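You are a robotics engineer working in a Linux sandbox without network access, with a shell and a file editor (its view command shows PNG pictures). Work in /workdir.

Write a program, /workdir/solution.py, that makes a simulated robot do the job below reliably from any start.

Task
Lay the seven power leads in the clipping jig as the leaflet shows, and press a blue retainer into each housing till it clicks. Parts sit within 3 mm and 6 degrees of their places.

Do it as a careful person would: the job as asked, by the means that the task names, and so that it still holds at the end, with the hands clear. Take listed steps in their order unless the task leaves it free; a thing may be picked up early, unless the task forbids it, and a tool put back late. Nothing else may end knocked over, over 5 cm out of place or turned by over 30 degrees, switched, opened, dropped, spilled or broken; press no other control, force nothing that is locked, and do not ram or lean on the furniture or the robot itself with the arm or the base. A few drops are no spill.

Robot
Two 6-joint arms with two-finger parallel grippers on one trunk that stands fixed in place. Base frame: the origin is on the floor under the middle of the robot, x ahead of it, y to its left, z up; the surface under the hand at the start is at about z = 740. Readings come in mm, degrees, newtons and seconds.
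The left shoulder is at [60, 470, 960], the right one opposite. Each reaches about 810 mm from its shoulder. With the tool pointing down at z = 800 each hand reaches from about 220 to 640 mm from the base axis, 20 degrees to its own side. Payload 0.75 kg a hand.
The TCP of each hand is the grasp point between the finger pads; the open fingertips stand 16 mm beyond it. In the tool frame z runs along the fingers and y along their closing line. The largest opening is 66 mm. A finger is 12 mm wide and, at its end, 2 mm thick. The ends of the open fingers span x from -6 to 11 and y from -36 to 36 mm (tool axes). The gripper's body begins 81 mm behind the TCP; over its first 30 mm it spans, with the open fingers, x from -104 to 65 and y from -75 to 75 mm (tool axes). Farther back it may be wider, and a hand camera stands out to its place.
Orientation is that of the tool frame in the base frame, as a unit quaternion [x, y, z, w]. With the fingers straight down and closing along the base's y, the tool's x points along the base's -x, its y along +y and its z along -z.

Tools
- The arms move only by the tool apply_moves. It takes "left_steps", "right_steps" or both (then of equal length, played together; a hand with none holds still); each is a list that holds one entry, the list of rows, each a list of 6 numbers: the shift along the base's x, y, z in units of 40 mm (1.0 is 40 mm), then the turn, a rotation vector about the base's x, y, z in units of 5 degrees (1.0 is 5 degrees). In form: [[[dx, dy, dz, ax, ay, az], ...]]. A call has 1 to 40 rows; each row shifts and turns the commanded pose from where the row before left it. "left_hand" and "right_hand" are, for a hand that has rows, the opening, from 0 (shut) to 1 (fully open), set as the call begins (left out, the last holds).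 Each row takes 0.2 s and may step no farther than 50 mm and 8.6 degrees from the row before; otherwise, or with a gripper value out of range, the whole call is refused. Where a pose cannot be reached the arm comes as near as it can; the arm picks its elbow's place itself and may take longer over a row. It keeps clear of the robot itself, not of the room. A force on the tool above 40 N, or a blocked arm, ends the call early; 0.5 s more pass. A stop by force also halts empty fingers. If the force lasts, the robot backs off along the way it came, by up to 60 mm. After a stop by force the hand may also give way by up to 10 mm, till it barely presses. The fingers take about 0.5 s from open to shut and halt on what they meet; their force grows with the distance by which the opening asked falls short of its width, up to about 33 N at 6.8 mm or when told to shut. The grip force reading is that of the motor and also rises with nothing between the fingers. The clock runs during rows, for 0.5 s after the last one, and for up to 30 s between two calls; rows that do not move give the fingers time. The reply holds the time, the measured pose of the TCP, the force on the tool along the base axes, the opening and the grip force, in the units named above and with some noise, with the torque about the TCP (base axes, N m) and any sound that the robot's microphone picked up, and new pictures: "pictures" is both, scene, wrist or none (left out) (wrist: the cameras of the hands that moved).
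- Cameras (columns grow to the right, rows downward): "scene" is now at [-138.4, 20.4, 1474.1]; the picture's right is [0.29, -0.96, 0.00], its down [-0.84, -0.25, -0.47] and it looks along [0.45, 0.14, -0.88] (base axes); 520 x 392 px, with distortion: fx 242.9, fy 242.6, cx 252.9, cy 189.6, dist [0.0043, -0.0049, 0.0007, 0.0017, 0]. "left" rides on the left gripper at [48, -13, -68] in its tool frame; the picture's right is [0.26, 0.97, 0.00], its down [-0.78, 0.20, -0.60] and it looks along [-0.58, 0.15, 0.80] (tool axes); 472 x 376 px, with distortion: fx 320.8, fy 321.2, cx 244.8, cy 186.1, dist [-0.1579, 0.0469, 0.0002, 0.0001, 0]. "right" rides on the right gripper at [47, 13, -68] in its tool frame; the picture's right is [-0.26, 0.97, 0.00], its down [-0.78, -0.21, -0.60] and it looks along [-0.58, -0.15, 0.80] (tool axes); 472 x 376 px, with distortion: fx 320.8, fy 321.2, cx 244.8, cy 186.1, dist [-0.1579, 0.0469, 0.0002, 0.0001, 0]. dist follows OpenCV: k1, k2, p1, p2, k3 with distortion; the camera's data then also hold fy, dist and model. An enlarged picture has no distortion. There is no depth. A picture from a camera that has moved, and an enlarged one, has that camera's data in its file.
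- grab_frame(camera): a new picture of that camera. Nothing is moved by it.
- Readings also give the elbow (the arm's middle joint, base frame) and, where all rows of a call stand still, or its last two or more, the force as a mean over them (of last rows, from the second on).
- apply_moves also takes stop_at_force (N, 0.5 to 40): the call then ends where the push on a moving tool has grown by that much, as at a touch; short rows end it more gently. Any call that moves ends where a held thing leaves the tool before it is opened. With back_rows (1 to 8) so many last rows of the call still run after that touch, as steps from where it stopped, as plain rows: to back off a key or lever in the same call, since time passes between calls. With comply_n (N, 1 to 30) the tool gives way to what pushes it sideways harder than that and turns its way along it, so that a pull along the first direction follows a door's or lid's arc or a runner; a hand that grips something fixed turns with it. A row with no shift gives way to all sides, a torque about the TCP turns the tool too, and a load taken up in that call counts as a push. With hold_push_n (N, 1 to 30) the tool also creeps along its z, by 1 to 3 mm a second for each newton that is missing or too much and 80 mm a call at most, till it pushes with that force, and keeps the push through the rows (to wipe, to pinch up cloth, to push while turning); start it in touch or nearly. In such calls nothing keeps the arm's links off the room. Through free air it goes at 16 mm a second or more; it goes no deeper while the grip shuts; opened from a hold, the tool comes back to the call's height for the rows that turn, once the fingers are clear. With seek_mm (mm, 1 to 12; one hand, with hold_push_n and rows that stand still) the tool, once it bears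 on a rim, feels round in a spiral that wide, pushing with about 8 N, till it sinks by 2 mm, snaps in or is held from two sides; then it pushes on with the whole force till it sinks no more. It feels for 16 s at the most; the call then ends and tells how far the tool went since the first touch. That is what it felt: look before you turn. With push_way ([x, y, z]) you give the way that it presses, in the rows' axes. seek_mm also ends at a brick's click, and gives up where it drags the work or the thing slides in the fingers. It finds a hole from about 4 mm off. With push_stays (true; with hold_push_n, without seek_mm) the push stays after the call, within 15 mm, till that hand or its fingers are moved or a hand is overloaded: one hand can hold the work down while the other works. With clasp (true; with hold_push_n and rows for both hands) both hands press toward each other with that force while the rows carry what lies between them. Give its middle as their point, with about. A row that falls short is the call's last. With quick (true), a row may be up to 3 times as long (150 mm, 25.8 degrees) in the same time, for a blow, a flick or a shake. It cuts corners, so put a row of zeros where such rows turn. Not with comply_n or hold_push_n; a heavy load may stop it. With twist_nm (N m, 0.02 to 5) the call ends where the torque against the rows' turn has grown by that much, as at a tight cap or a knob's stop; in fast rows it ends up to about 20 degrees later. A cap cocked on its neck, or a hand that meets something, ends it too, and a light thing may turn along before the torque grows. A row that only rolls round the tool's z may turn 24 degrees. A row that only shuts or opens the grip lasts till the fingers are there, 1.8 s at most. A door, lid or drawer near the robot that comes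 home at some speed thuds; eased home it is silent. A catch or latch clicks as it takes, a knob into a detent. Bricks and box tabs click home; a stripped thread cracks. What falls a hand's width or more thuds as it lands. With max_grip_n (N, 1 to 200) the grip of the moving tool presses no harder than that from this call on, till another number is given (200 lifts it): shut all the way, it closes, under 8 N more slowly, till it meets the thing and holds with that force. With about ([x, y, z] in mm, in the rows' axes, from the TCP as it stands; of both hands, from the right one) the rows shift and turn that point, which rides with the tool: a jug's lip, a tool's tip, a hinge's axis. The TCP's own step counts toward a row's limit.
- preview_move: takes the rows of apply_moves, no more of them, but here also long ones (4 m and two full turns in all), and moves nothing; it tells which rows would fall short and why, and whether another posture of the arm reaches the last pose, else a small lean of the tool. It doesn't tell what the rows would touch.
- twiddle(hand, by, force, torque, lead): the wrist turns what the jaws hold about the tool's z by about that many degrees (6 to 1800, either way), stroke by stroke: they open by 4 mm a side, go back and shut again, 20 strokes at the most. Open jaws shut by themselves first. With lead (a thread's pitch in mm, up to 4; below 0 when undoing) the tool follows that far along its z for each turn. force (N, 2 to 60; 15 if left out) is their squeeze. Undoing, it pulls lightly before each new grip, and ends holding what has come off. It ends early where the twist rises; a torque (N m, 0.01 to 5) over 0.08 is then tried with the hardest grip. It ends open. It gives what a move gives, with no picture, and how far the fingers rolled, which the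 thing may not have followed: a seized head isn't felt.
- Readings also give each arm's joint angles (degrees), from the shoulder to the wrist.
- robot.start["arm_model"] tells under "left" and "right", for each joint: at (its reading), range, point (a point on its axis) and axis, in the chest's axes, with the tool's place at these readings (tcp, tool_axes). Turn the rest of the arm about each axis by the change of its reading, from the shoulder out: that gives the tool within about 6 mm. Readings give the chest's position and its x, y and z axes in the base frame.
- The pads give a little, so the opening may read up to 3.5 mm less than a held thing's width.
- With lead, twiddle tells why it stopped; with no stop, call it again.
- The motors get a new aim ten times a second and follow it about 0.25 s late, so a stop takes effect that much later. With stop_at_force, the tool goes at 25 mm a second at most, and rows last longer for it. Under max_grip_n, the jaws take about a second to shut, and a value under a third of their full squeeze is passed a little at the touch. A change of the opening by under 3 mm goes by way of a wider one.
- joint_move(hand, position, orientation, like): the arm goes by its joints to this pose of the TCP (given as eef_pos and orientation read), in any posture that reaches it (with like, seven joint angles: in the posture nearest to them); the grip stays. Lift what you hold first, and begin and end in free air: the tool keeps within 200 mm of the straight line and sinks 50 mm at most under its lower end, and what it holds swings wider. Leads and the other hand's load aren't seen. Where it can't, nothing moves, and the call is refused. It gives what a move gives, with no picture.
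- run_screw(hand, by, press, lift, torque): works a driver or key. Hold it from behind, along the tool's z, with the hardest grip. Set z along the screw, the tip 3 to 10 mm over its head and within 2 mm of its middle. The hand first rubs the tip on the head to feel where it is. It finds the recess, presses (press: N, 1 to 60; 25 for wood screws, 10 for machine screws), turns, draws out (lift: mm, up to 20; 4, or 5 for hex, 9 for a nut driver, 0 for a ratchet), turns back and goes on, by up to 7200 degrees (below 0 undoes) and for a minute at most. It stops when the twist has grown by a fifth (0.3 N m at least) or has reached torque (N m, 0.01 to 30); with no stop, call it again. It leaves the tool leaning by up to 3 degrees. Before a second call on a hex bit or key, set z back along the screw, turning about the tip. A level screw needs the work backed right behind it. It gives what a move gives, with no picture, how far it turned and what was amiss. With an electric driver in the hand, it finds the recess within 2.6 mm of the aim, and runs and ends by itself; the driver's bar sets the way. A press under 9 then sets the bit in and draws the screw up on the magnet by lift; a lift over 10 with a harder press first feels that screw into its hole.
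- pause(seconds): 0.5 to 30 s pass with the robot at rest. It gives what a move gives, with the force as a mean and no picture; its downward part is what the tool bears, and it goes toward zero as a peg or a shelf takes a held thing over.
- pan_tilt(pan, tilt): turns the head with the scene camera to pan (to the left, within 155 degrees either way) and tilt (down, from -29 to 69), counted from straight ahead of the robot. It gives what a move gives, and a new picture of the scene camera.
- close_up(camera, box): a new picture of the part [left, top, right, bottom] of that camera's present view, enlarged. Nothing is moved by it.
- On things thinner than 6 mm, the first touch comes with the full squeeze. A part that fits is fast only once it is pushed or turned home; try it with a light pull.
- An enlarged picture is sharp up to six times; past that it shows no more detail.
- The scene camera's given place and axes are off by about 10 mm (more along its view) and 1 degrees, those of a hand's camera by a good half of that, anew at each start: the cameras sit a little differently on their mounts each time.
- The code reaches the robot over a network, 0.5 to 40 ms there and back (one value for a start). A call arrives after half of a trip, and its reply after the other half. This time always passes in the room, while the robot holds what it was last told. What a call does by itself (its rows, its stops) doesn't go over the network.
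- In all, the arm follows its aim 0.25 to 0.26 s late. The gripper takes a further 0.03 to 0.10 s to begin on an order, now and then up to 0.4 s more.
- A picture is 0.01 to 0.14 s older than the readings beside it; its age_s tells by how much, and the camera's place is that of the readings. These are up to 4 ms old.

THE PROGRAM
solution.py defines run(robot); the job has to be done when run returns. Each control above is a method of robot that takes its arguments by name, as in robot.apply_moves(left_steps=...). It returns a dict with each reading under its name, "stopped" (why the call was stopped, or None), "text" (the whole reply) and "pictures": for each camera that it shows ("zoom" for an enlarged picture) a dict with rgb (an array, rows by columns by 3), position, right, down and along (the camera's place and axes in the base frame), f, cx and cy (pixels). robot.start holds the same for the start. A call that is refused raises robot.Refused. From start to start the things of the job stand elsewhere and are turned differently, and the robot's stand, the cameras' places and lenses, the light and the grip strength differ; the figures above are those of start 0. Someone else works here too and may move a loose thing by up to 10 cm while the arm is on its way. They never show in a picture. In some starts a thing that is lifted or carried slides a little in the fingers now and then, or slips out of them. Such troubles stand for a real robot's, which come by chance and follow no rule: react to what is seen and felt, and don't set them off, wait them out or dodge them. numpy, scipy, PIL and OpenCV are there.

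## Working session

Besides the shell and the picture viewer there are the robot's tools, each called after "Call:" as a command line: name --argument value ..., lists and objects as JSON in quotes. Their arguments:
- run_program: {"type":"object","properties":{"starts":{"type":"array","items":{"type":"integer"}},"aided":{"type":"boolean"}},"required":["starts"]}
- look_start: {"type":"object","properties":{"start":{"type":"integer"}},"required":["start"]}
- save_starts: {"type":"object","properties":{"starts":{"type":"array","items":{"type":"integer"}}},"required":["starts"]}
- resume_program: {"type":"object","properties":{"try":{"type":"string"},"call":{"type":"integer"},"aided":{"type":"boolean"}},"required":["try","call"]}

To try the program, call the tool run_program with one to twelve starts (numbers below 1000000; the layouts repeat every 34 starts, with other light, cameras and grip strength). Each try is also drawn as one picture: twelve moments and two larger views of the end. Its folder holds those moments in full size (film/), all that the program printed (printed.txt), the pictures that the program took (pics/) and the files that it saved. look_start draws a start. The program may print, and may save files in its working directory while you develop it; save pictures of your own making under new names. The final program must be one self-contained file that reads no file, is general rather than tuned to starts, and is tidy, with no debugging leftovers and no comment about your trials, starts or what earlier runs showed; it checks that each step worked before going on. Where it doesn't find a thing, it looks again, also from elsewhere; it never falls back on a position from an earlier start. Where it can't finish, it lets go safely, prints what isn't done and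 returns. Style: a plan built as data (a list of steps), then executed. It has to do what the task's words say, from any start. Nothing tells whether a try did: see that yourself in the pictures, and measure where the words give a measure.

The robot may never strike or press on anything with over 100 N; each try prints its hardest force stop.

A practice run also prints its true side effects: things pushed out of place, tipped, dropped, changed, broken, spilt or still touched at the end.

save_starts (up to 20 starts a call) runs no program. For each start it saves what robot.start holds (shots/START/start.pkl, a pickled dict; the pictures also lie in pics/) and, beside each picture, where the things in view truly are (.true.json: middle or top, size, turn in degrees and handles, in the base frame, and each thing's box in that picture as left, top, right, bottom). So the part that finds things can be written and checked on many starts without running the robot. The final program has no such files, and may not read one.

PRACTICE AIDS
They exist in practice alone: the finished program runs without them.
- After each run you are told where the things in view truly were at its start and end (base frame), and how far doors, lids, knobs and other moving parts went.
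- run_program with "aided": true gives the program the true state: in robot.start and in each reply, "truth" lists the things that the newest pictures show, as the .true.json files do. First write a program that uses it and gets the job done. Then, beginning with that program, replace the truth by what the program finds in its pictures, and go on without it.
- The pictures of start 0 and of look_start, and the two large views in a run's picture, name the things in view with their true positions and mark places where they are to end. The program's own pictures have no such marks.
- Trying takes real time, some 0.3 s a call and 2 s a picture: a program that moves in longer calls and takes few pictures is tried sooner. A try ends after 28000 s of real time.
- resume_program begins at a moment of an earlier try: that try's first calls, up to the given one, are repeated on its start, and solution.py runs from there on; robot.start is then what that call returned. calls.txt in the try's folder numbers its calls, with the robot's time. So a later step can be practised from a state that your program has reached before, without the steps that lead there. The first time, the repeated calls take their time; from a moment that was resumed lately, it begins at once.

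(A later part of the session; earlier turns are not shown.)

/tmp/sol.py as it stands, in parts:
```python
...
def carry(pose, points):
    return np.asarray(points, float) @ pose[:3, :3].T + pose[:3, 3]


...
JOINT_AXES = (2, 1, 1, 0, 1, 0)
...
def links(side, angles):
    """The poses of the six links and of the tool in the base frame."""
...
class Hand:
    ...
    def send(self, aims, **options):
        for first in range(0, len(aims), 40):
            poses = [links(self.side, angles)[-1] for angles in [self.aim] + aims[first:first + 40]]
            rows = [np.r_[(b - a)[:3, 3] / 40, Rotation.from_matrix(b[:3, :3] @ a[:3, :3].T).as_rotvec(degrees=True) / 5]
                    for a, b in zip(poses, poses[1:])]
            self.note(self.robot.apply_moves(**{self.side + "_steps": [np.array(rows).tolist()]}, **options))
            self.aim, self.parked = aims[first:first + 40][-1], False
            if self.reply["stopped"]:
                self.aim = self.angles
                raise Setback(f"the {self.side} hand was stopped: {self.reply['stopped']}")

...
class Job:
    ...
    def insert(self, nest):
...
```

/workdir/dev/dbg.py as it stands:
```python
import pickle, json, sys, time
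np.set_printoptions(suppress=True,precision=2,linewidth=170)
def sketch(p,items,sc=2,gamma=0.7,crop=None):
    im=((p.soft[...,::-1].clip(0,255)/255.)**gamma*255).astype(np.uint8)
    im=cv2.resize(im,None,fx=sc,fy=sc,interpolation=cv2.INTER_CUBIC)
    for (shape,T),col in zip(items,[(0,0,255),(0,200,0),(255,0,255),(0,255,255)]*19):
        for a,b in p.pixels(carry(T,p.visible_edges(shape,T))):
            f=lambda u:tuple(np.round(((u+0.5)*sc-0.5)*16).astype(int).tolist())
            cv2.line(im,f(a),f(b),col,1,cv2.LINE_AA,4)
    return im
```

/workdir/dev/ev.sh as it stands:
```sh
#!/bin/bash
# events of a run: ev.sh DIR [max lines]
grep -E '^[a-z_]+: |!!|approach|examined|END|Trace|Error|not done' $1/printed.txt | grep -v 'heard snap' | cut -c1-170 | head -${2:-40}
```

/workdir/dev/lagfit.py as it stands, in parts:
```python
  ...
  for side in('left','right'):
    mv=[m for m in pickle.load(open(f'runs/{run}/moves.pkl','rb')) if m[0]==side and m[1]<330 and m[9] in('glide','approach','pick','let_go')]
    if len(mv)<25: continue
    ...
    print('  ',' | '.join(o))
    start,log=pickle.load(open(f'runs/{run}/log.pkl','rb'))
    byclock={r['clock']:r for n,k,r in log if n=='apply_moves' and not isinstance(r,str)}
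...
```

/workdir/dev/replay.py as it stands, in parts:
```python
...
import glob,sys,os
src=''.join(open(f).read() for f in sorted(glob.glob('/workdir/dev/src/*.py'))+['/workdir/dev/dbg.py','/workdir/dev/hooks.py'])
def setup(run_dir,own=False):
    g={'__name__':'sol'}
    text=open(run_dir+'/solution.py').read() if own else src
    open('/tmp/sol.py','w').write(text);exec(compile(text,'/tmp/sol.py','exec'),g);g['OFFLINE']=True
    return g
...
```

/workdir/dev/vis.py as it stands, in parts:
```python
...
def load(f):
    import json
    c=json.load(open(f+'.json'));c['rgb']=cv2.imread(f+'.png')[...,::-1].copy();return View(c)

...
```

```bash
cd /workdir; dev/ev.sh runs/016_start5 60
```

```text
  35.6 approach left lead [-170.  262.   -6.    0.    0.   32.] cost 0.0 grasp [  0. -25.   0.] skew 0 end [-36. 120.   0.   0.   0.   0.]  stretch 284 436 call 39
  66.1 examined 3 1
  66.1 approach left lead [-53. 256.  -6.   0.   0.   9.] cost 1.3 grasp [  0. -25.   0.] skew 0 end [-36.  80.   0.   0.   0.   0.]  stretch 377 455 call 65
 101.2 examined 2 1
 101.2 approach left lead [-119.  186.   -6.    0.    0.    0.] cost 2.8 grasp [  0. -20.   0.] skew 0 end [-36.  40.   0.   0.   0.   0.]  stretch 347 491 call 95
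 130.0 examined 1 1
 130.0 approach left lead [ -90. -178.   -6.    0.    0.   -9.] cost 1.1 grasp [  0. -30.   0.] skew 0 end [-36.   0.   0.   0.   0.   0.]  stretch 580 490 call 117
 158.2 examined 0 1
 158.2 approach right lead [  12. -192.   -6.    0.    0.   21.] cost 22.2 grasp [  0. -30.   0.] skew 0 end [ -91. -178.   -6.    0.    0.   -9.] RELAY stretch 578 550 c
 185.5 approach left lead [ -91. -178.   -6.    0.    0.   -9.] cost 1.2 grasp [  0. -30.   0.] skew 0 end [-36. -40.   0.   0.   0.   0.]  stretch 581 517 call 158
 218.5 examined -1 1
 218.5 approach right lead [  97. -237.   -6.    0.    0.   21.] cost 25.0 grasp [  0. -45.   0.] skew 0 end [ -85. -120.    0.    0.    0.    0.] RELAY stretch 573 566 c
 252.4 approach left lead [ -85. -120.    0.    0.    0.    0.] cost 0.0 grasp [  0. -25.   0.] skew 0 end [-36. -80.   0.   0.   0.   0.]  stretch 557 558 call 208
 282.5 examined -2 1
 282.5 approach right lead [-112. -305.   -6.    0.    0.   -2.] cost 6.9 grasp [  0. -50.   0.] skew 0 end [ -36. -120.    0.    0.    0.    0.]  stretch 394 584 call 23
 321.4 examined -3 1
 321.4 approach left retainer [-240. -185.    4.    0.    0.   -6.] cost 0.0 grasp [  0. -30.   0.] skew 0 end [ -36. -120.    6.    0.    0.    0.]  stretch 521 568 call
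 366.8 examined -3 1
clip: no retainer has clicked home in nest -3
 372.3 approach left retainer [-241. -147.    4.    0.    0.    4.] cost 0.0 grasp [  0. -30.   0.] skew 0 end [ -36. -120.    6.    0.    0.    0.]  stretch 502 568 call
 418.2 examined -3 2
 441.1 examined -3 1
clip: no retainer has clicked home in nest -3
 446.4 approach left retainer [ -52. -150.    4.    0.    0.   -5.] cost 0.0 grasp [  0. -30.   0.] skew 0 end [ -36. -120.    6.    0.    0.    0.]  stretch 575 568 call
 451.9 approach right retainer [ -46. -147.   -5.   26.    1.   -6.] cost 4.4 grasp [  0. -45.   0.] skew 0 end [ -36. -120.    6.    0.    0.    0.]  stretch 507 582 cal
 501.4   !! stopped in row 7 (right hand) the held thing left the tool; the commanded pose is now the measured one
 501.4   !! stopped stopped in row 7 (right hand): the held thing left the tool; the commanded pose is now the measured one
clip: the right hand was stopped: stopped in row 7 (right hand): the held thing left the tool; the commanded pose is now the measured one
 509.2 approach right retainer [-62. -96.   0.   0.   0.  64.] cost 4.4 grasp [  0. -45.   0.] skew 0 end [ -36. -120.    6.    0.    0.    0.]  stretch 537 582 call 428
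 514.2 approach left retainer [ -31. -119.    0.    0.    0.    2.] cost 0.0 grasp [  0. -30.   0.] skew 0 end [ -36. -120.    6.    0.    0.    0.]  stretch 574 568 call
 527.6   !! stops so far 1, the hardest at 40 N
 527.6   !! stopped in row 2 (left hand) the force on the tool passed its limit at 40 N (the readings are from after the stop); the commanded pose is now the measured one
 527.6   !! stopped stopped in row 2 (left hand): the force on the tool passed its limit at 40 N (the readings are from after the stop); the commanded pose is now the mea
clip: the left hand was stopped: stopped in row 2 (left hand): the force on the tool passed its limit at 40 N (the readings are from after the stop); the commanded pose i
 529.3   !! stops so far 1, the hardest at 40 N
 531.6   !! stops so far 1, the hardest at 40 N
 532.7   !! stops so far 1, the hardest at 40 N
 532.7 approach left retainer [ -31. -119.    0.    0.    0.    2.] cost 0.0 grasp [  0. -30.   0.] skew 0 end [-36. -80.   6.   0.   0.   0.]  stretch 574 537 call 449
 536.5   !! stops so far 1, the hardest at 40 N
 538.1   !! stops so far 1, the hardest at 40 N
 540.0   !! stops so far 1, the hardest at 40 N
 541.9   !! stops so far 1, the hardest at 40 N
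 542.7   !! stops so far 1, the hardest at 40 N
 543.4   !! stops so far 1, the hardest at 40 N
 544.2   !! stops so far 1, the hardest at 40 N
 545.2   !! stops so far 1, the hardest at 40 N
 545.9   !! stops so far 1, the hardest at 40 N
 546.6   !! stops so far 1, the hardest at 40 N
 547.4   !! stops so far 1, the hardest at 40 N
 548.1   !! stops so far 1, the hardest at 40 N
 549.6   !! stops so far 1, the hardest at 40 N
 551.4   !! stops so far 1, the hardest at 40 N
 554.3   !! stops so far 1, the hardest at 40 N
 557.0   !! stops so far 1, the hardest at 40 N
 559.1   !! stops so far 1, the hardest at 40 N
 560.9   !! stops so far 1, the hardest at 40 N
 562.6   !! stops so far 1, the hardest at 40 N
 564.4   !! stops so far 1, the hardest at 40 N
 566.1   !! stops so far 1, the hardest at 40 N
 567.8   !! stops so far 1, the hardest at 40 N
```

```bash
cd /workdir; dev/ev.sh runs/016_start0 70
```

```text
  34.8 approach left lead [-11. 306.  -6.   0.   0. -30.] cost 0.0 grasp [  0. -25.   0.] skew 0 end [-36. 120.   0.   0.   0.   0.]  stretch 462 469 call 39
  65.2 examined 3 1
  65.2 approach left lead [-147.  264.   -6.    0.    0.    0.] cost 4.0 grasp [  0. -40.   0.] skew 0 end [-36.  80.   0.   0.   0.   0.]  stretch 274 447 call 60
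  97.2 examined 2 1
  97.2 approach left lead [-89. 159.  -6.   0.   0.   4.] cost 0.1 grasp [  0. -25.   0.] skew 0 end [-36.  40.   0.   0.   0.   0.]  stretch 407 508 call 84
 129.1 examined 1 1
 129.1 approach right lead [ -82. -231.   -6.    0.    0.   -9.] cost 26.2 grasp [  0. -50.   0.] skew 0 end [ -85. -120.    0.    0.    0.    0.] RELAY stretch 515 581 c
 155.6 approach left lead [ -85. -120.    0.    0.    0.    0.] cost 0.0 grasp [  0. -25.   0.] skew 0 end [-36.   0.   0.   0.   0.   0.]  stretch 578 531 call 129
 186.4 examined 0 1
 186.4 approach right lead [  48. -296.   -6.    0.    0.  -17.] cost 26.4 grasp [  0. -50.   0.] skew 0 end [ -85. -120.    0.    0.    0.    0.] RELAY stretch 580 581 c
 217.3 approach left lead [ -85. -120.    0.    0.    0.    0.] cost 0.0 grasp [  0. -25.   0.] skew 0 end [-36. -40.   0.   0.   0.   0.]  stretch 578 556 call 176
 257.8 examined -1 1
 257.8 approach right lead [ -78. -310.   -6.    0.    0.    4.] cost 27.0 grasp [  0. -50.   0.] skew 0 end [ -85. -120.    0.    0.    0.    0.] RELAY stretch 434 582 c
 290.2 approach left lead [ -85. -120.    0.    0.    0.    0.] cost 0.6 grasp [  0. -25.   0.] skew 0 end [-36. -80.   0.   0.   0.   0.]  stretch 579 583 call 238
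 324.0 examined -2 1
 324.0 approach left lead [ -70. -184.   -6.    0.    0.   -4.] cost 10.0 grasp [  0. -50.   0.] skew 0 end [ -36. -120.    0.    0.    0.    0.]  stretch 591 566 call 26
 332.9   !! left hand out of reach, approached as far as the arm can row 6 (row 6: joint 2 at its end (1 is at the shoulder); short by 3.0 mm and 0.0 degrees)
 335.5   !! left hand out of reach, approached as far as the arm can row 2 (row 2: joint 2 at its end (1 is at the shoulder); short by 4.0 mm and 0.0 degrees)
lay: the lead is not between the fingers
 344.9 approach left lead [ -71. -173.   -6.    0.    0.   -2.] cost 7.4 grasp [  0. -50.   0.] skew 0 end [ -36. -120.    0.    0.    0.    0.]  stretch 586 566 call 289
 378.3 examined -3 1
 378.3 approach left retainer [-249. -168.    4.    0.    0.  -11.] cost 2.3 grasp [  0. -35.   0.] skew 0 end [ -36. -120.    6.    0.    0.    0.]  stretch 495 582 call
 414.4 examined -3 2
 431.6 examined -3 0
clip: no retainer has clicked home in nest -3
clip: no retainer has clicked home in nest -3
clip: no retainer has clicked home in nest -3
clip: no retainer has clicked home in nest -3
 436.9 approach left retainer [-242. -130.    4.    0.    0.   -5.] cost 0.0 grasp [  0. -30.   0.] skew 0 end [-36. -80.   6.   0.   0.   0.]  stretch 480 563 call 372
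 480.6 examined -2 3
 480.6 approach left retainer [-234.  -91.    4.    0.    0.   -4.] cost 0.0 grasp [  0. -30.   0.] skew 0 end [-36. -40.   6.   0.   0.   0.]  stretch 450 535 call 414
 521.3 examined -1 2
 538.0 examined -1 0
clip: no retainer has clicked home in nest -1
clip: no retainer has clicked home in nest -1
clip: no retainer has clicked home in nest -1
clip: no retainer has clicked home in nest -1
 542.8 approach left retainer [-31. -38.   0.   0.   0.   9.] cost 0.0 grasp [  0. -30.   0.] skew 0 end [-36.   0.   6.   0.   0.   0.]  stretch 551 509 call 474
 557.0   !! heard pop
clip: the retainer is not seen in the fingers
 565.2   !! heard pop
 573.9 approach left retainer [-31. -39.   0.   0.   0.   8.] cost 0.0 grasp [  0. -30.   0.] skew 0 end [-36.   0.   6.   0.   0.   0.]  stretch 550 509 call 502
clip: the retainer is not seen in the fingers
 606.1 approach left retainer [-39. -40.   0.   0.   0.   2.] cost 0.0 grasp [  0. -30.   0.] skew 0 end [-36.   0.   6.   0.   0.   0.]  stretch 536 509 call 531
 640.0 examined 0 3
 640.0 approach left retainer [-220.   -2.    4.    0.    0.    0.] cost 0.0 grasp [  0. -30.   0.] skew 0 end [-36.  40.   6.   0.   0.   0.]  stretch 386 484 call 560
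 680.1 examined 1 1
clip: no retainer has clicked home in nest 1
 684.9 approach left retainer [-47.  36.   0.   0.   0.  11.] cost 0.0 grasp [  0. -30.   0.] skew 0 end [-36.  40.   6.   0.   0.   0.]  stretch 493 484 call 601
 717.9 examined 1 3
 717.9 approach left retainer [-214.   41.    4.    0.    0.   -4.] cost 0.0 grasp [  0. -30.   0.] skew 0 end [-36.  80.   6.   0.   0.   0.]  stretch 348 462 call 632
 754.2 examined 2 3
 754.2 approach left retainer [-207.   80.    4.    0.    0.    4.] cost 0.0 grasp [  0. -30.   0.] skew 0 end [-36. 120.   6.   0.   0.   0.]  stretch 334 442 call 666
clip: the retainer is not between the fingers
 768.5 approach left retainer [-204.   82.    4.    0.    0.    4.] cost 0.0 grasp [  0. -30.   0.] skew 0 end [-36. 120.   6.   0.   0.   0.]  stretch 335 442 call 682
clip: the retainer is not between the fingers
 782.5 approach left retainer [-202.   81.    4.    0.    0.    4.] cost 0.0 grasp [  0. -30.   0.] skew 0 end [-36. 120.   6.   0.   0.   0.]  stretch 337 442 call 697
 814.0 examined 3 2
 830.5 examined 3 1
clip: no retainer has clicked home in nest 3
 835.3 approach left retainer [-30. 124.   0.   0.   0.  21.] cost 0.0 grasp [  0. -30.   0.] skew 0 end [-36. 120.   6.   0.   0.   0.]  stretch 472 442 call 744
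 852.4   !! stops so far 1, the hardest at 44 N
 852.4   !! stopped in row 1 (left hand) the force on the tool passed its limit at 44 N (the readings are from after the stop); the commanded pose is now the measured one
 852.4   !! stopped stopped in row 1 (left hand): the force on the tool passed its limit at 44 N (the readings are from after the stop); the commanded pose is now the mea
clip: the left hand was stopped: stopped in row 1 (left hand): the force on the tool passed its limit at 44 N (the readings are from after the stop); the commanded pose i
 854.7   !! stops so far 1, the hardest at 44 N
 854.7 examined 3 2
 856.9   !! stops so far 1, the hardest at 44 N
 856.9 examined 2 0
 858.9   !! stops so far 1, the hardest at 44 N
```

View /workdir/start0/pics/000_scene.png

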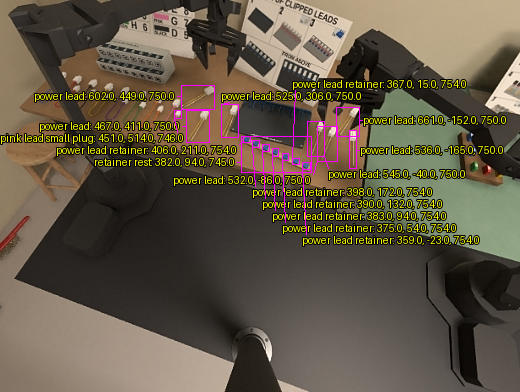

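```bash
cd /workdir; awk '$1>321 && $1<368' runs/016_start5/printed.txt | cut -c1-190
```

```text
 321.4    fit#90 call 265 jig sup 0.71/277 d [ 0.12 -0.01 -0.05  0.08  0.03  0.03] chi 0.6
 321.4    fit#91 call 265 hou sup 0.84/116 d [ 0.39  0.29 -0.04 -0.01 -2.61 -0.2 ] chi 0.8
 321.4    fit#92 call 265 ret sup 0.75/24 d [ 4.   -0.05  0.12  0.01  0.76  0.14] chi 1.1
 321.4 examined -3 1
 321.4 clip -3 call 265
 321.4 insert -3 call 265
 321.4 approach left retainer [-240. -185.    4.    0.    0.   -6.] cost 0.0 grasp [  0. -30.   0.] skew 0 end [ -36. -120.    6.    0.    0.    0.]  stretch 521 568 call 265
 323.9   mv r tip [ -57.7 -118.7   81.1] err [-0.45  3.06  1.14] F [ 3.  4. -5.] w 49.9
 330.0   mv l tip [-269.8 -182.9   46.5] err [-1.19 -0.5  -0.17] F [-2.  4.  3.] w 53.2
 330.0    sight retainer
 330.0    fit#93 call 270 ret sup 0.93/84 d [ 2.73 -0.58 -2.77  1.77 -1.49  2.08] chi 0.9
 330.0    fit#94 call 270 ret sup 0.85/84 d [ 0.39 -0.01 -0.83  0.09  0.09 -0.33] chi 0.9
 330.0    seen [-240.52 -186.8     3.94    0.03    0.02   -4.3 ]
 330.0    spotted [-240.52 -186.8     3.94    0.      0.     -4.3 ] True
 331.8   mv l tip [-259.1 -187.2   31.3] err [-0.15 -1.78  1.98] F [-2.  9.  3.] w 29.2
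 333.8   mv l tip [-247.6 -188.3    9.7] err [-1.13 -1.91  1.04] F [-2.  8.  3.] w 29.2
 334.5   mv l tip [-245.5 -187.5    9. ] err [ 1.04 -1.18  1.3 ] F [1. 1. 3.] w 29.2
 334.5    fit#95 call 274 ret sup 0.73/81 d [ 0.76 -0.18 -0.42 -0.02  0.01  0.09] chi 0.9
 334.5    seen [-240.03 -186.96    3.89   -0.03    0.01   -4.21]
 335.4   mv l tip [-246.5 -186.1    8.2] err [-0.5   0.42  0.55] F [-2.  8.  2.] w 29.2
 338.7   mv l tip [-246.2 -185.5   30.7] err [ 0.39  0.73 -1.46] F [ 1. -8. -6.] w 19.0 held [-239.8 -186.3   26.4    0.3    0.2   -4.5]
 338.7    fit#96 call 278 ret sup 0.81/43 d [ 0.89  0.55 -0.19 -0.45  1.03  0.49] chi 0.7
 342.2   mv l tip [ -92.4 -120.6   32.7] err [ 0.14 -0.51  0.42] F [-6.  8.  2.] w 19.0 held [ -84.9 -120.5   28.4   -0.     0.    -0.1]
 342.2    fit#97 call 280 jig sup 0.80/150 d [ 0.34 -0.01  0.76  0.02 -0.09 -0.01] chi 0.8
 342.2    fit#98 call 280 ret sup 0.83/46 d [ 0.78  0.11 -0.39  0.52 -0.19  0.59] chi 0.4
 344.9   mv l tip [ -64.1 -119.9   11.8] err [ 0.62  0.17 -0.2 ] F [-3.  3.  2.] w 19.0 held [ -55.9 -119.8    7.1    0.    -0.2    0. ]
 344.9    fit#99 call 282 jig sup 0.82/101 d [-0.12 -0.04  0.11  0.01  0.01 -0.  ] chi 0.4
 344.9    fit#100 call 282 ret sup 0.85/46 d [ 0.53  0.18 -0.25 -0.16 -0.8  -0.11] chi 0.3
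 344.9    fit#101 call 282 hou sup 0.89/36 d [ 0.15  0.3   0.07 -0.04  0.01  0.24] chi 0.9
 344.9    seen [ -36.4  -119.72    0.02   -0.01    0.      0.22]
 346.2   mv l tip [ -59.2 -119.2   11.3] err [ 0.49  1.13 -0.28] F [-8.  9.  3.] w 19.0 held [ -50.5 -118.8    6.2    0.1   -0.1    0.3]
 347.0   mv l tip [ -59.6 -120.9   12. ] err [ 0.17 -0.62  0.34] F [-1.  2. -3.] w 19.0 held [ -50.8 -120.7    6.8   -0.1    0.1   -0.1]
 347.7   mv l tip [ -60.9 -120.8    9.7] err [-1.13 -0.44 -1.97] F [ 5. -6. -4.] w 19.0 held [ -52.2 -120.5    4.5   -0.2    0.3   -0.2]
 348.5   mv l tip [ -58. -121.   14.] err [ 1.69 -0.68  2.43] F [-1.  1. -3.] w 19.0 held [ -49.3 -120.7    9.    -0.1   -0.4    0.1]
 349.2   mv l tip [ -60.3 -120.5   10.9] err [-0.54 -0.19 -0.69] F [ 2. -3. -0.] w 19.0 held [ -51.5 -120.2    5.8   -0.     0.1   -0.2]
 350.0   mv l tip [ -60.2 -120.2   10.6] err [-0.51  0.12 -0.99] F [-6.  7.  1.] w 19.0 held [ -51.5 -119.9    5.5   -0.     0.    -0.1]
 350.7   mv l tip [ -60.2 -120.1   11. ] err [-0.44  0.21 -0.6 ] F [-6. 11.  2.] w 19.0 held [ -51.4 -119.8    5.9   -0.     0.    -0. ]
 352.2   mv l tip [ -54.6 -123.1   11.9] err [-3.39 -2.76  0.32] F [-10.  11.   3.] w 19.0 held [ -45.9 -122.8    6.8   -0.2    0.1    0. ]
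 353.8   mv l tip [ -54.2 -125.2   11.2] err [-9.   -4.93 -0.45] F [-13.  14.   4.] w 19.0 held [ -45.5 -125.     6.     0.     0.5   -0.4]
 355.7   mv l tip [ -53.9 -128.2   11.2] err [-10.67  -7.87  -0.46] F [-15.  14.   5.] w 19.0 held [ -45.2 -127.9    6.     0.3    0.4   -0.5]
 357.9   mv l tip [ -53.9 -130.    11.4] err [-12.69  -9.67  -0.25] F [-15.  13.   6.] w 19.0 held [ -45.2 -129.8    6.2    0.5    0.4   -0.9]
 360.2   mv l tip [ -53.7 -132.1   11.5] err [-14.49 -11.75  -0.12] F [-14.   9.   6.] w 19.0 held [ -45.  -131.9    6.3    0.5    0.4   -1.1]
 363.0   mv l tip [ -53.9 -134.8   11.2] err [-16.65 -14.53  -0.42] F [-13.   9.   6.] w 19.0 held [ -45.2 -134.7    6.     0.3    0.5   -1.2]
 366.1   mv l tip [ -56.9 -122.6   47.2] err [1.36 0.34 0.5 ] F [  9. -13.  -4.] w 33.8
 366.8    fit#102 call 299 jig sup 0.84/305 d [-0.4  -0.29 -0.22 -0.04  0.05 -0.01] chi 0.8
 366.8    fit#103 call 299 hou sup 0.81/109 d [-0.24  0.42  0.35  0.54 -0.19 -2.53] chi 1.4
 366.8    fit#104 call 299 ret sup 0.64/22 d [ 7.82  0.14  0.15 -0.04  0.5  -0.38] chi 2.0
 366.8 examined -3 1
 366.8 recover call 299
 366.8 clip -3 call 299
 366.8 insert -3 call 299
 366.8 survey call 299
```

```bash
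cd /workdir; awk '$1>378 && $1<482' runs/016_start0/printed.txt | cut -c1-190
```

```text
 378.3    fit#101 call 318 jig sup 0.79/274 d [-0.22  0.06  0.07  0.    0.01 -0.01] chi 0.8
 378.3    fit#102 call 318 hou sup 0.85/127 d [-0.29 -0.33  0.48  1.37  0.15  0.39] chi 0.6
 378.3    fit#103 call 318 ret sup 0.59/22 d [ 6.93  0.22  0.24 -0.16  0.82 -0.45] chi 2.0
 378.3 examined -3 1
 378.3 clip -3 call 318
 378.3 insert -3 call 318
 378.3 approach left retainer [-249. -168.    4.    0.    0.  -11.] cost 2.3 grasp [  0. -35.   0.] skew 0 end [ -36. -120.    6.    0.    0.    0.]  stretch 495 582 call 318
 380.9   mv l tip [ -60.1 -123.3   76.1] err [-0.3  -0.22 -3.92] F [ 5. -7. -5.] w 49.9
 383.5   mv l tip [-278.9 -164.2   46.5] err [ 0.97 -1.79  1.56] F [-0. -2.  3.] w 52.6
 383.5    sight retainer 0.56(-244,-133,2) 0.51(-251,-170,-9)
 383.5    fit#104 call 322 ret sup 0.94/84 d [ 4.29  1.84 -5.46  1.59 -0.67 -7.73] chi 2.0
 383.5    fit#105 call 322 ret sup 0.92/87 d [ 2.95 -0.05 -5.62  1.29 -0.53 -5.89] chi 1.9
 383.5    spotted [-246.17 -169.01   -1.46    1.53   -0.8   -16.73] True
 385.4   mv l tip [-264.9 -164.9   23.4] err [ 1.   -1.13  0.5 ] F [-1.  2.  2.] w 28.9
 387.1   mv l tip [-251.5 -167.7    5.6] err [ 0.22 -0.21  2.07] F [-3.  7.  4.] w 28.9
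 387.9   mv l tip [-251.2 -169.1    4.7] err [ 0.59 -1.69  2.15] F [ 0. -1.  4.] w 28.9
 388.6   mv l tip [-251.3 -168.9    4.4] err [ 0.43 -1.5   1.85] F [-1.  0.  5.] w 28.9
 389.3   mv l tip [-251.3 -168.4    4.3] err [ 0.43 -0.93  1.79] F [-2.  5.  5.] w 28.9
 390.0   mv l tip [-251.3 -168.5    4.2] err [ 0.47 -1.07  1.66] F [-3.  7.  9.] w 28.9
 390.7   mv l tip [-251.2 -168.5    3.9] err [ 0.58 -1.04  1.38] F [-2.  3. 10.] w 28.9
 390.7    fit#106 call 330 ret sup 0.85/81 d [-0.72  0.39  1.11 -1.14  0.86  0.03] chi 0.9
 390.7    seen [-246.63 -168.69   -0.65    0.54    0.23  -16.7 ]
 391.5   mv l tip [-251.4 -168.5    4.2] err [ 0.77 -1.46  0.78] F [ 2. -9. -5.] w 28.9
 394.7   mv l tip [-252.1 -168.1   31.9] err [-0.28  0.07 -1.23] F [ 4. -9. -6.] w 18.7 held [-247.4 -168.2   26.9    0.5    0.6  -16.8]
 394.7    fit#107 call 334 ret sup 0.85/55 d [-0.25 -1.02  0.79 -0.46  0.98 -0.49] chi 1.1
 398.2   mv l tip [ -90.1 -118.2   25.9] err [-0.66  2.06 -6.1 ] F [-6.  9.  4.] w 18.7 held [ -85.7 -117.9   21.9    0.5    0.4   -0.2]
 398.2    fit#108 call 336 jig sup 0.84/43 d [ 0.43 -1.72  0.44 -0.24 -0.08 -0.13] chi 1.1
 398.2    fit#109 call 336 ret sup 0.85/55 d [ 0.19  0.02 -0.12 -0.33 -0.09 -0.21] chi 0.2
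 400.7   mv l tip [ -61.5 -120.3    9. ] err [-0.35 -0.01 -2.44] F [-9. 10.  3.] w 18.7 held [ -56.9 -120.     4.9    0.4    0.1    0.1]
 400.7    fit#110 call 338 jig sup 0.83/24 d [ 0.13  0.1   0.06  0.01 -0.01 -0.01] chi 0.2
 400.7    fit#111 call 338 ret sup 0.82/55 d [-0.87 -0.36  1.    0.38 -2.7   0.65] chi 0.8
 400.7    fit#112 call 338 hou sup 0.43/67 d [ 0.52 -0.13  0.12 -0.04 -0.   -0.11] chi 0.7
 402.5   mv l tip [ -54.6 -120.1    9.2] err [ 0.01 -0.22 -0.6 ] F [-10.  11.   3.] w 18.7 held [ -51.  -120.2    5.9    0.1   -0.1   -0.1]
 404.0   mv l tip [ -45.2 -119.4    9.6] err [ 0.89  0.5  -0.25] F [-10.  11.   3.] w 18.7 held [ -41.6 -119.5    6.2    0.1    0.1    0. ]
 405.1   mv l tip [ -41.4 -119.6    9.1] err [-1.28  0.22 -0.74] F [-12.  13.   4.] w 18.7 held [ -37.8 -119.8    5.7    0.3    0.3    0.1]
 406.0   mv l tip [ -41.3 -119.8    9. ] err [-3.25  0.05 -0.76] F [-14.  14.   5.] w 18.7 held [ -37.8 -119.9    5.7    0.3    0.4    0.2]
 407.2   mv l tip [ -40.9 -120.4    8.4] err [-4.76 -0.54 -1.44] F [-8.  3.  6.] w 18.7 held [ -37.3 -120.5    5.     0.5    0.7    0.3]
 408.5   mv l tip [ -40.8 -120.3    7.7] err [-6.66 -0.42 -2.07] F [-22.  20.  10.] w 18.7 held [ -37.2 -120.3    4.4    0.9    0.7    0.5]
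 410.0   mv l tip [ -40.4 -120.5    7.5] err [-8.3  -0.62 -2.28] F [-16.   9.  12.] w 18.7 held [ -36.9 -120.5    4.2    1.     0.9    0.3]
 413.4   mv l tip [ -62.3 -125.9   40.7] err [ 0.32  0.49 -0.46] F [ 12. -15.  -3.] w 33.9
 414.4    fit#113 call 349 jig sup 0.81/206 d [-1.13  0.22 -1.29 -0.09  0.18  0.17] chi 1.7
 414.4    fit#114 call 349 hou sup 0.82/100 d [-0.21  0.01  0.43  1.9   0.14  0.12] chi 0.6
 414.4    fit#115 call 349 ret sup 0.75/48 d [-2.92 -0.09 -0.15 -0.    0.01  0.82] chi 0.9
 414.4 examined -3 2
 414.4 press -3 call 349
 416.6   mv l tip [ -62.3 -126.    80.3] err [-0.76 -0.02  0.32] F [ 1. -1. -4.] w 49.9
 418.8   mv l tip [ -70.4 -118.    36.1] err [-0.91  1.98 -1.47] F [-3.  5.  3.] w 49.9
 418.8    fit#116 call 353 jig sup 0.84/193 d [ 0.17  0.61 -0.26  0.11  0.04  0.  ] chi 1.2
 422.2   mv l tip [ -63.7 -119.2    9.5] err [1.8  0.81 1.  ] F [-7.  9.  4.] w 0.0
 422.9   mv l tip [ -61.8 -120.1    8. ] err [-0.29 -0.14  0.43] F [-8. 11.  2.] w 0.0
 424.8   mv l tip [ -50.9 -121.5    7. ] err [-1.4  -1.46 -0.54] F [-11.  12.   4.] w 0.0
 425.8   mv l tip [ -50.7 -122.2    6.7] err [-3.24 -2.23 -0.78] F [ 1. -4.  2.] w 0.0
 426.9   !! heard snap
 426.9   mv l tip [ -50.1 -124.5    7.5] err [-4.59 -4.46 -0.03] F [-12.  12.   4.] w 0.0
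 428.2   mv l tip [ -49.7 -125.6    7.1] err [-6.26 -5.56 -0.39] F [-13.  11.   4.] w 0.0
 430.5   mv l tip [ -69.5 -118.8   41.1] err [-0.02  1.16 -1.45] F [  8. -10.  -6.] w 0.0
 431.6    fit#117 call 363 jig sup 0.82/217 d [ 0.24 -0.2   0.04 -0.01 -0.03 -0.05] chi 0.7
 431.6    fit#118 call 363 hou sup 0.84/104 d [-0.73  0.02  0.53  0.57 -4.61 -0.09] chi 1.3
 431.6 examined -3 0
 431.6 recover call 363
 431.6 clip -3 call 363
 431.6 recover call 363
 431.6 clip -3 call 363
 431.6 recover call 363
 431.6 clip -3 call 363
 431.6 recover call 363
 431.6 clip -2 call 363
 431.6 insert -2 call 363
 431.6 survey call 363
 433.7   mv l tip [ -71.2 -118.4   74.3] err [-0.82 -0.68 -5.73] F [ 5. -6. -5.] w 49.9
 436.9    sight lead 0.92(-35,40,0) 0.91(-35,120,0) 0.91(-35,-1,2) 0.91(-35,-80,0) 0.90(-36,-39,-2) 0.90(-36,80,2) 0.62(-33,-121,2)
 436.9    sight retainer 0.72(-242,-130,-5) 0.71(-234,-91,-4) 0.68(-226,-52,-4) 0.66(-218,-13,0) 0.65(-202,65,4) 0.64(-210,26,-6) 0.52(-31,-119,2)
 436.9 approach left retainer [-242. -130.    4.    0.    0.   -5.] cost 0.0 grasp [  0. -30.   0.] skew 0 end [-36. -80.   6.   0.   0.   0.]  stretch 480 563 call 372
 442.2   mv l tip [-270.4 -126.4   48.2] err [0.05 1.07 1.56] F [-2.  6.  3.] w 53.0
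 442.2    sight retainer 0.54(-241,-131,0) 0.50(-234,-93,6)
 442.2    fit#119 call 375 ret sup 0.95/86 d [ 2.54  1.38 -4.95  3.35 -0.48 -8.51] chi 2.0
 442.2    fit#120 call 375 ret sup 0.95/86 d [ 3.16  0.32 -5.    3.21 -0.4  -3.66] chi 1.4
 442.2    spotted [-238.9  -129.94   -0.95    3.35   -0.48   -8.51] True
 444.1   mv l tip [-258.8 -128.    24.2] err [-1.32  0.63 -0.12] F [-4.  6.  4.] w 28.9
 446.2   mv l tip [-245.5 -129.6    4.6] err [-0.61 -0.36  0.9 ] F [-3.  6.  4.] w 28.9
 446.9   mv l tip [-244.1 -130.2    4.5] err [ 0.79 -0.94  1.77] F [-4.  7.  6.] w 28.9
 447.6   mv l tip [-244.1 -130.2    4.4] err [ 0.74 -0.94  1.68] F [-2.  2.  6.] w 28.9
 448.3   mv l tip [-244.2 -130.1    4.4] err [ 0.7  -0.79  1.71] F [-2.  6.  6.] w 29.2
 449.0   mv l tip [-244.1 -130.     4.3] err [ 0.81 -0.78  1.55] F [-3.  6.  8.] w 28.9
 449.8   mv l tip [-244.  -130.     4.2] err [ 0.92 -0.77  1.42] F [ 2. -5.  8.] w 28.9
 449.8    fit#121 call 383 ret sup 0.80/81 d [ 0.23 -0.58 -0.04  0.11  0.95  1.25] chi 0.6
 449.8    seen [-238.79 -130.27   -1.05    3.56    0.42   -7.24]
 450.5   mv l tip [-244.6 -130.     4.1] err [ 0.14 -0.2   1.39] F [-4.  9.  8.] w 28.9
 451.2   mv l tip [-244.6 -130.8    4.3] err [ 0.11 -1.04  1.59] F [-4.  8.  9.] w 28.9
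 452.0   mv l tip [-244.5 -131.1    4.6] err [ 0.24 -1.32  1.83] F [ 3. -8. -1.] w 28.9
 452.7   mv l tip [-244.5 -130.9    4.8] err [ 0.23 -1.14  2.04] F [ 3. -8.  1.] w 28.9
 453.4   mv l tip [-244.5 -130.8    4.1] err [ 0.24 -1.09  1.33] F [-0.  1. 10.] w 28.9
 454.1   mv l tip [-244.2 -130.8    4.1] err [ 0.56 -1.01  1.4 ] F [-4.  7. 12.] w 28.9
 457.4   mv l tip [-247.9 -122.9   23.6] err [-3.58  8.51 -9.06] F [ 1. -2. -5.] w 18.7 held [-242.7 -122.3   18.3    5.     1.7   -7.3]
 457.4    fit#122 call 392 ret sup 0.84/55 d [ 2.35 -0.62  2.07 -0.91  0.43  1.09] chi 1.5
 460.8   mv l tip [-96.  -77.1  21.6] err [-3.3   2.98 -9.46] F [-7.  8.  3.] w 18.7 held [-88.3 -77.   18.4   0.8   0.7  -0.3]
 460.8    fit#123 call 394 jig sup 0.94/70 d [-0.61 -0.06 -0.25 -0.14  0.1   0.12] chi 0.7
 460.8    fit#124 call 394 ret sup 0.96/54 d [ 0.32 -0.02 -0.27 -0.73 -0.4  -1.53] chi 0.5
 463.3   mv l tip [-65.2 -77.6   6.1] err [-0.72  2.79 -4.53] F [-8.  8.  3.] w 18.7 held [-57.2 -77.2   2.7   0.4   0.4   0.1]
 463.3    fit#125 call 396 jig sup 0.92/48 d [-0.17  0.85  0.06  0.12  0.03  0.04] chi 1.4
 463.3    fit#126 call 396 ret sup 0.96/54 d [ 0.59  0.01 -0.29 -0.25 -1.04 -0.15] chi 0.3
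 463.3    fit#127 call 396 hou sup 0.63/70 d [-0.01  0.42  0.03 -0.03 -0.    0.67] chi 1.2
 463.3    seen [-36.5  -79.62   0.02  -0.01  -0.01   0.67]
 464.5   mv l tip [-59.9 -80.5   9.4] err [-0.35 -0.09 -0.94] F [-8.  9.  2.] w 18.7 held [-51.4 -80.1   5.5   0.3   0.1  -0.1]
 465.2   mv l tip [-59.6 -80.4   9.1] err [-0.07  0.05 -1.25] F [ 11. -11.  -5.] w 18.7 held [-51.1 -79.9   5.2   0.    0.    0.3]
 466.0   mv l tip [-59.9 -79.9   8.6] err [-0.35  0.47 -1.67] F [ 10. -10.  -6.] w 18.7 held [-51.4 -79.6   4.8   0.    0.3  -0.2]
 466.7   mv l tip [-59.  -80.6  11. ] err [ 0.51 -0.2   0.72] F [ 4. -5. -5.] w 18.7 held [-50.5 -80.2   7.2   0.   -0.1   0. ]
 467.4   mv l tip [-59.4 -80.6  11.6] err [ 0.15 -0.16  1.28] F [ 6. -5. -4.] w 18.7 held [-50.8 -80.2   7.8   0.   -0.1  -0.2]
 468.1   mv l tip [-59.2 -81.9  10.6] err [ 0.31 -1.51  0.33] F [-7.  8.  3.] w 18.7 held [-50.7 -81.5   6.8  -0.1  -0.1   0. ]
 468.8   mv l tip [-59.7 -81.7  10.1] err [-0.16 -1.32 -0.19] F [  9. -10.  -5.] w 18.7 held [-51.2 -81.3   6.3   0.   -0.   -0. ]
 469.6   mv l tip [-59.8 -81.5  10.4] err [-0.3  -1.12  0.11] F [  9. -10.  -5.] w 18.7 held [-51.3 -81.1   6.6  -0.   -0.   -0.1]
 471.1   mv l tip [-51.9 -79.1   8.8] err [-0.85  1.36 -1.51] F [-9.  9.  2.] w 18.7 held [-43.4 -78.6   5.    0.1   0.2   0.3]
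 472.5   mv l tip [-45.2 -79.7   9.9] err [-0.15  0.75 -0.42] F [ 1. -1.  1.] w 18.7 held [-36.7 -79.2   6.1   0.1   0.2   0.3]
 473.4   mv l tip [-42.9 -79.6   9.5] err [ 0.09  0.86 -0.82] F [-5.  5.  3.] w 18.7 held [-34.4 -79.1   5.7  -0.1   0.1   0.2]
 474.3   mv l tip [-42.7 -79.8   8.8] err [-1.63  0.57 -1.55] F [ 2. -2.  2.] w 18.7 held [-34.1 -79.4   4.9  -0.3   0.    0.1]
 475.4   mv l tip [-42.6 -80.    8.9] err [-3.61  0.39 -1.42] F [-11.   9.   3.] w 18.7 held [-34.1 -79.6   5.   -0.    0.2   0. ]
 476.5   !! heard snap
 476.5   mv l tip [-41.6 -80.2   8.8] err [-4.61  0.22 -1.56] F [-12.  10.   2.] w 18.7 held [-33.1 -79.7   4.9   0.1   0.2   0.2]
 479.7   mv l tip [-59.5 -77.5  42.4] err [-1.05  1.34 -1.47] F [ 10. -10.  -5.] w 33.9
 480.6    fit#128 call 414 jig sup 0.83/292 d [ 0.61 -0.42 -0.22 -0.04 -0.04 -0.15] chi 1.5
 480.6    fit#129 call 414 hou sup 0.87/105 d [-0.28 -0.45  0.47  0.41 -0.42  0.88] chi 0.7
 480.6    fit#130 call 414 ret sup 1.00/31 d [ 0.64  0.01 -0.03 -0.06 -1.35  0.3 ] chi 0.7
 480.6 examined -2 3
 480.6 clip -1 call 414
 480.6 insert -1 call 414
 480.6 approach left retainer [-234.  -91.    4.    0.    0.   -4.] cost 0.0 grasp [  0. -30.   0.] skew 0 end [-36. -40.   6.   0.   0.   0.]  stretch 450 535 call 414
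```

```bash
cd /workdir; cat > dev/stiff.py <<'E'
import sys,pickle,numpy as np
sys.path.insert(0,'/workdir/dev')
import replay
g=replay.setup('',False);globals().update(g)
import matplotlib;matplotlib.use('Agg');import matplotlib.pyplot as plt
def levers(side,q):
    P=links(side,q);w=carry(P[5],(100,0,0))
    return np.array([np.cross(w-P[j][:3,3],(0,0,-1))@P[j][:3,JOINT_AXES[j]] for j in range(6)])
fig,ax=plt.subplots(2,3,figsize=(15,9))
for run in sys.argv[1:]:
    start,log=pickle.load(open(f'runs/{run}/log.pkl','rb'))
    byclock={r['clock']:r for n,k,r in log if n=='apply_moves' and not isinstance(r,str)}
    mv=[m for m in pickle.load(open(f'runs/{run}/moves.pkl','rb')) if m[1]<900 and m[6][1]<68]
    T=[];D=[]
    for m in mv:
        side=m[0];r=byclock[m[1]];P=links(side,m[6]);F=np.array(r[side+'_force']);M=np.array(r[side+'_torque'])*1000
        T.append([(np.cross(P[6][:3,3]-P[j][:3,3],F)+M)@P[j][:3,JOINT_AXES[j]]/1000 for j in range(6)])
        D.append(m[6]-m[7]-levers(side,m[6])/100*np.array([0,.245,.12,.7,.5,0]))
    T=np.array(T);D=np.array(D)
    for j in range(6): ax.flat[j].plot(D[:,j],T[:,j],'.',ms=3);ax.flat[j].set_title('j%d'%j);ax.flat[j].grid(True);ax.flat[j].set_xlim(-3,3)
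plt.tight_layout();plt.savefig('/tmp/stiff.png',dpi=80)
E
python3 dev/stiff.py 016_start5 016_start0 016_start6 016_start13 2>&1 | tail -3
```

```text
    import matplotlib;matplotlib.use('Agg');import matplotlib.pyplot as plt
    ^^^^^^^^^^^^^^^^^
ModuleNotFoundError: No module named 'matplotlib'
```

```bash
cd /workdir; cat > dev/plot.py <<'E'
import cv2,numpy as np
COL=[(200,0,0),(0,0,220),(0,150,0),(200,0,200),(0,160,200),(0,0,0)]
def panel(series,title='',size=(420,330),xr=None,yr=None):
    im=np.full((size[1],size[0],3),255,np.uint8)
    X=np.concatenate([s[0] for s in series]);Y=np.concatenate([s[1] for s in series])
    xr=xr or np.percentile(X,(0,100));yr=yr or np.percentile(Y,(0,100))
    f=lambda x,y:(int(35+(x-xr[0])/(xr[1]-xr[0]+1e-9)*(size[0]-45)),int(size[1]-20-(y-yr[0])/(yr[1]-yr[0]+1e-9)*(size[1]-40)))
    def ticks(r):
        s=10**np.floor(np.log10((r[1]-r[0]+1e-9)/4));s*=[k for k in(1,2,5,10) if (r[1]-r[0])/(s*k)<9][0]
        return np.arange(np.ceil(r[0]/s),r[1]/s+1e-9)*s
    for t in ticks(xr): cv2.line(im,f(t,yr[0]),f(t,yr[1]),(220,)*3);cv2.putText(im,'%g'%round(t,4),(f(t,0)[0]-8,size[1]-5),0,0.35,(0,0,0))
    for t in ticks(yr): cv2.line(im,f(xr[0],t),f(xr[1],t),(220,)*3);cv2.putText(im,'%g'%round(t,4),(2,f(0,t)[1]+3),0,0.35,(0,0,0))
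    for s,c in zip(series,COL*9):
        for x,y in zip(*s[:2]): cv2.circle(im,f(x,y),1,c,-1)
    cv2.putText(im,title,(40,13),0,0.45,(0,0,0));return im
def save(name,panels,n):
    panels+= [panels[0]*0+255]*(-len(panels)%n)
    cv2.imwrite(name,np.vstack([np.hstack(panels[i:i+n]) for i in range(0,len(panels),n)]))
E
python3 - <<'E'
s=open('/workdir/dev/stiff.py').read()
s=s.replace("import matplotlib;matplotlib.use('Agg');import matplotlib.pyplot as plt","import plot").replace("fig,ax=plt.subplots(2,3,figsize=(15,9))","S=[]")
s=s[:s.index("    for j in range(6): ax")]+"    S.append((D,T))\nplot.save('/tmp/stiff.png',[plot.panel([(D[:,j],T[:,j]) for D,T in S],'j%d'%j,xr=(-3,3) if j<3 else (-1.5,1.5)) for j in range(6)],3)\n"
open('/workdir/dev/stiff.py','w').write(s)
E
python3 dev/stiff.py 016_start5 016_start0 016_start6 016_start13 2>&1 | tail -3
```

```text
(no output)
```

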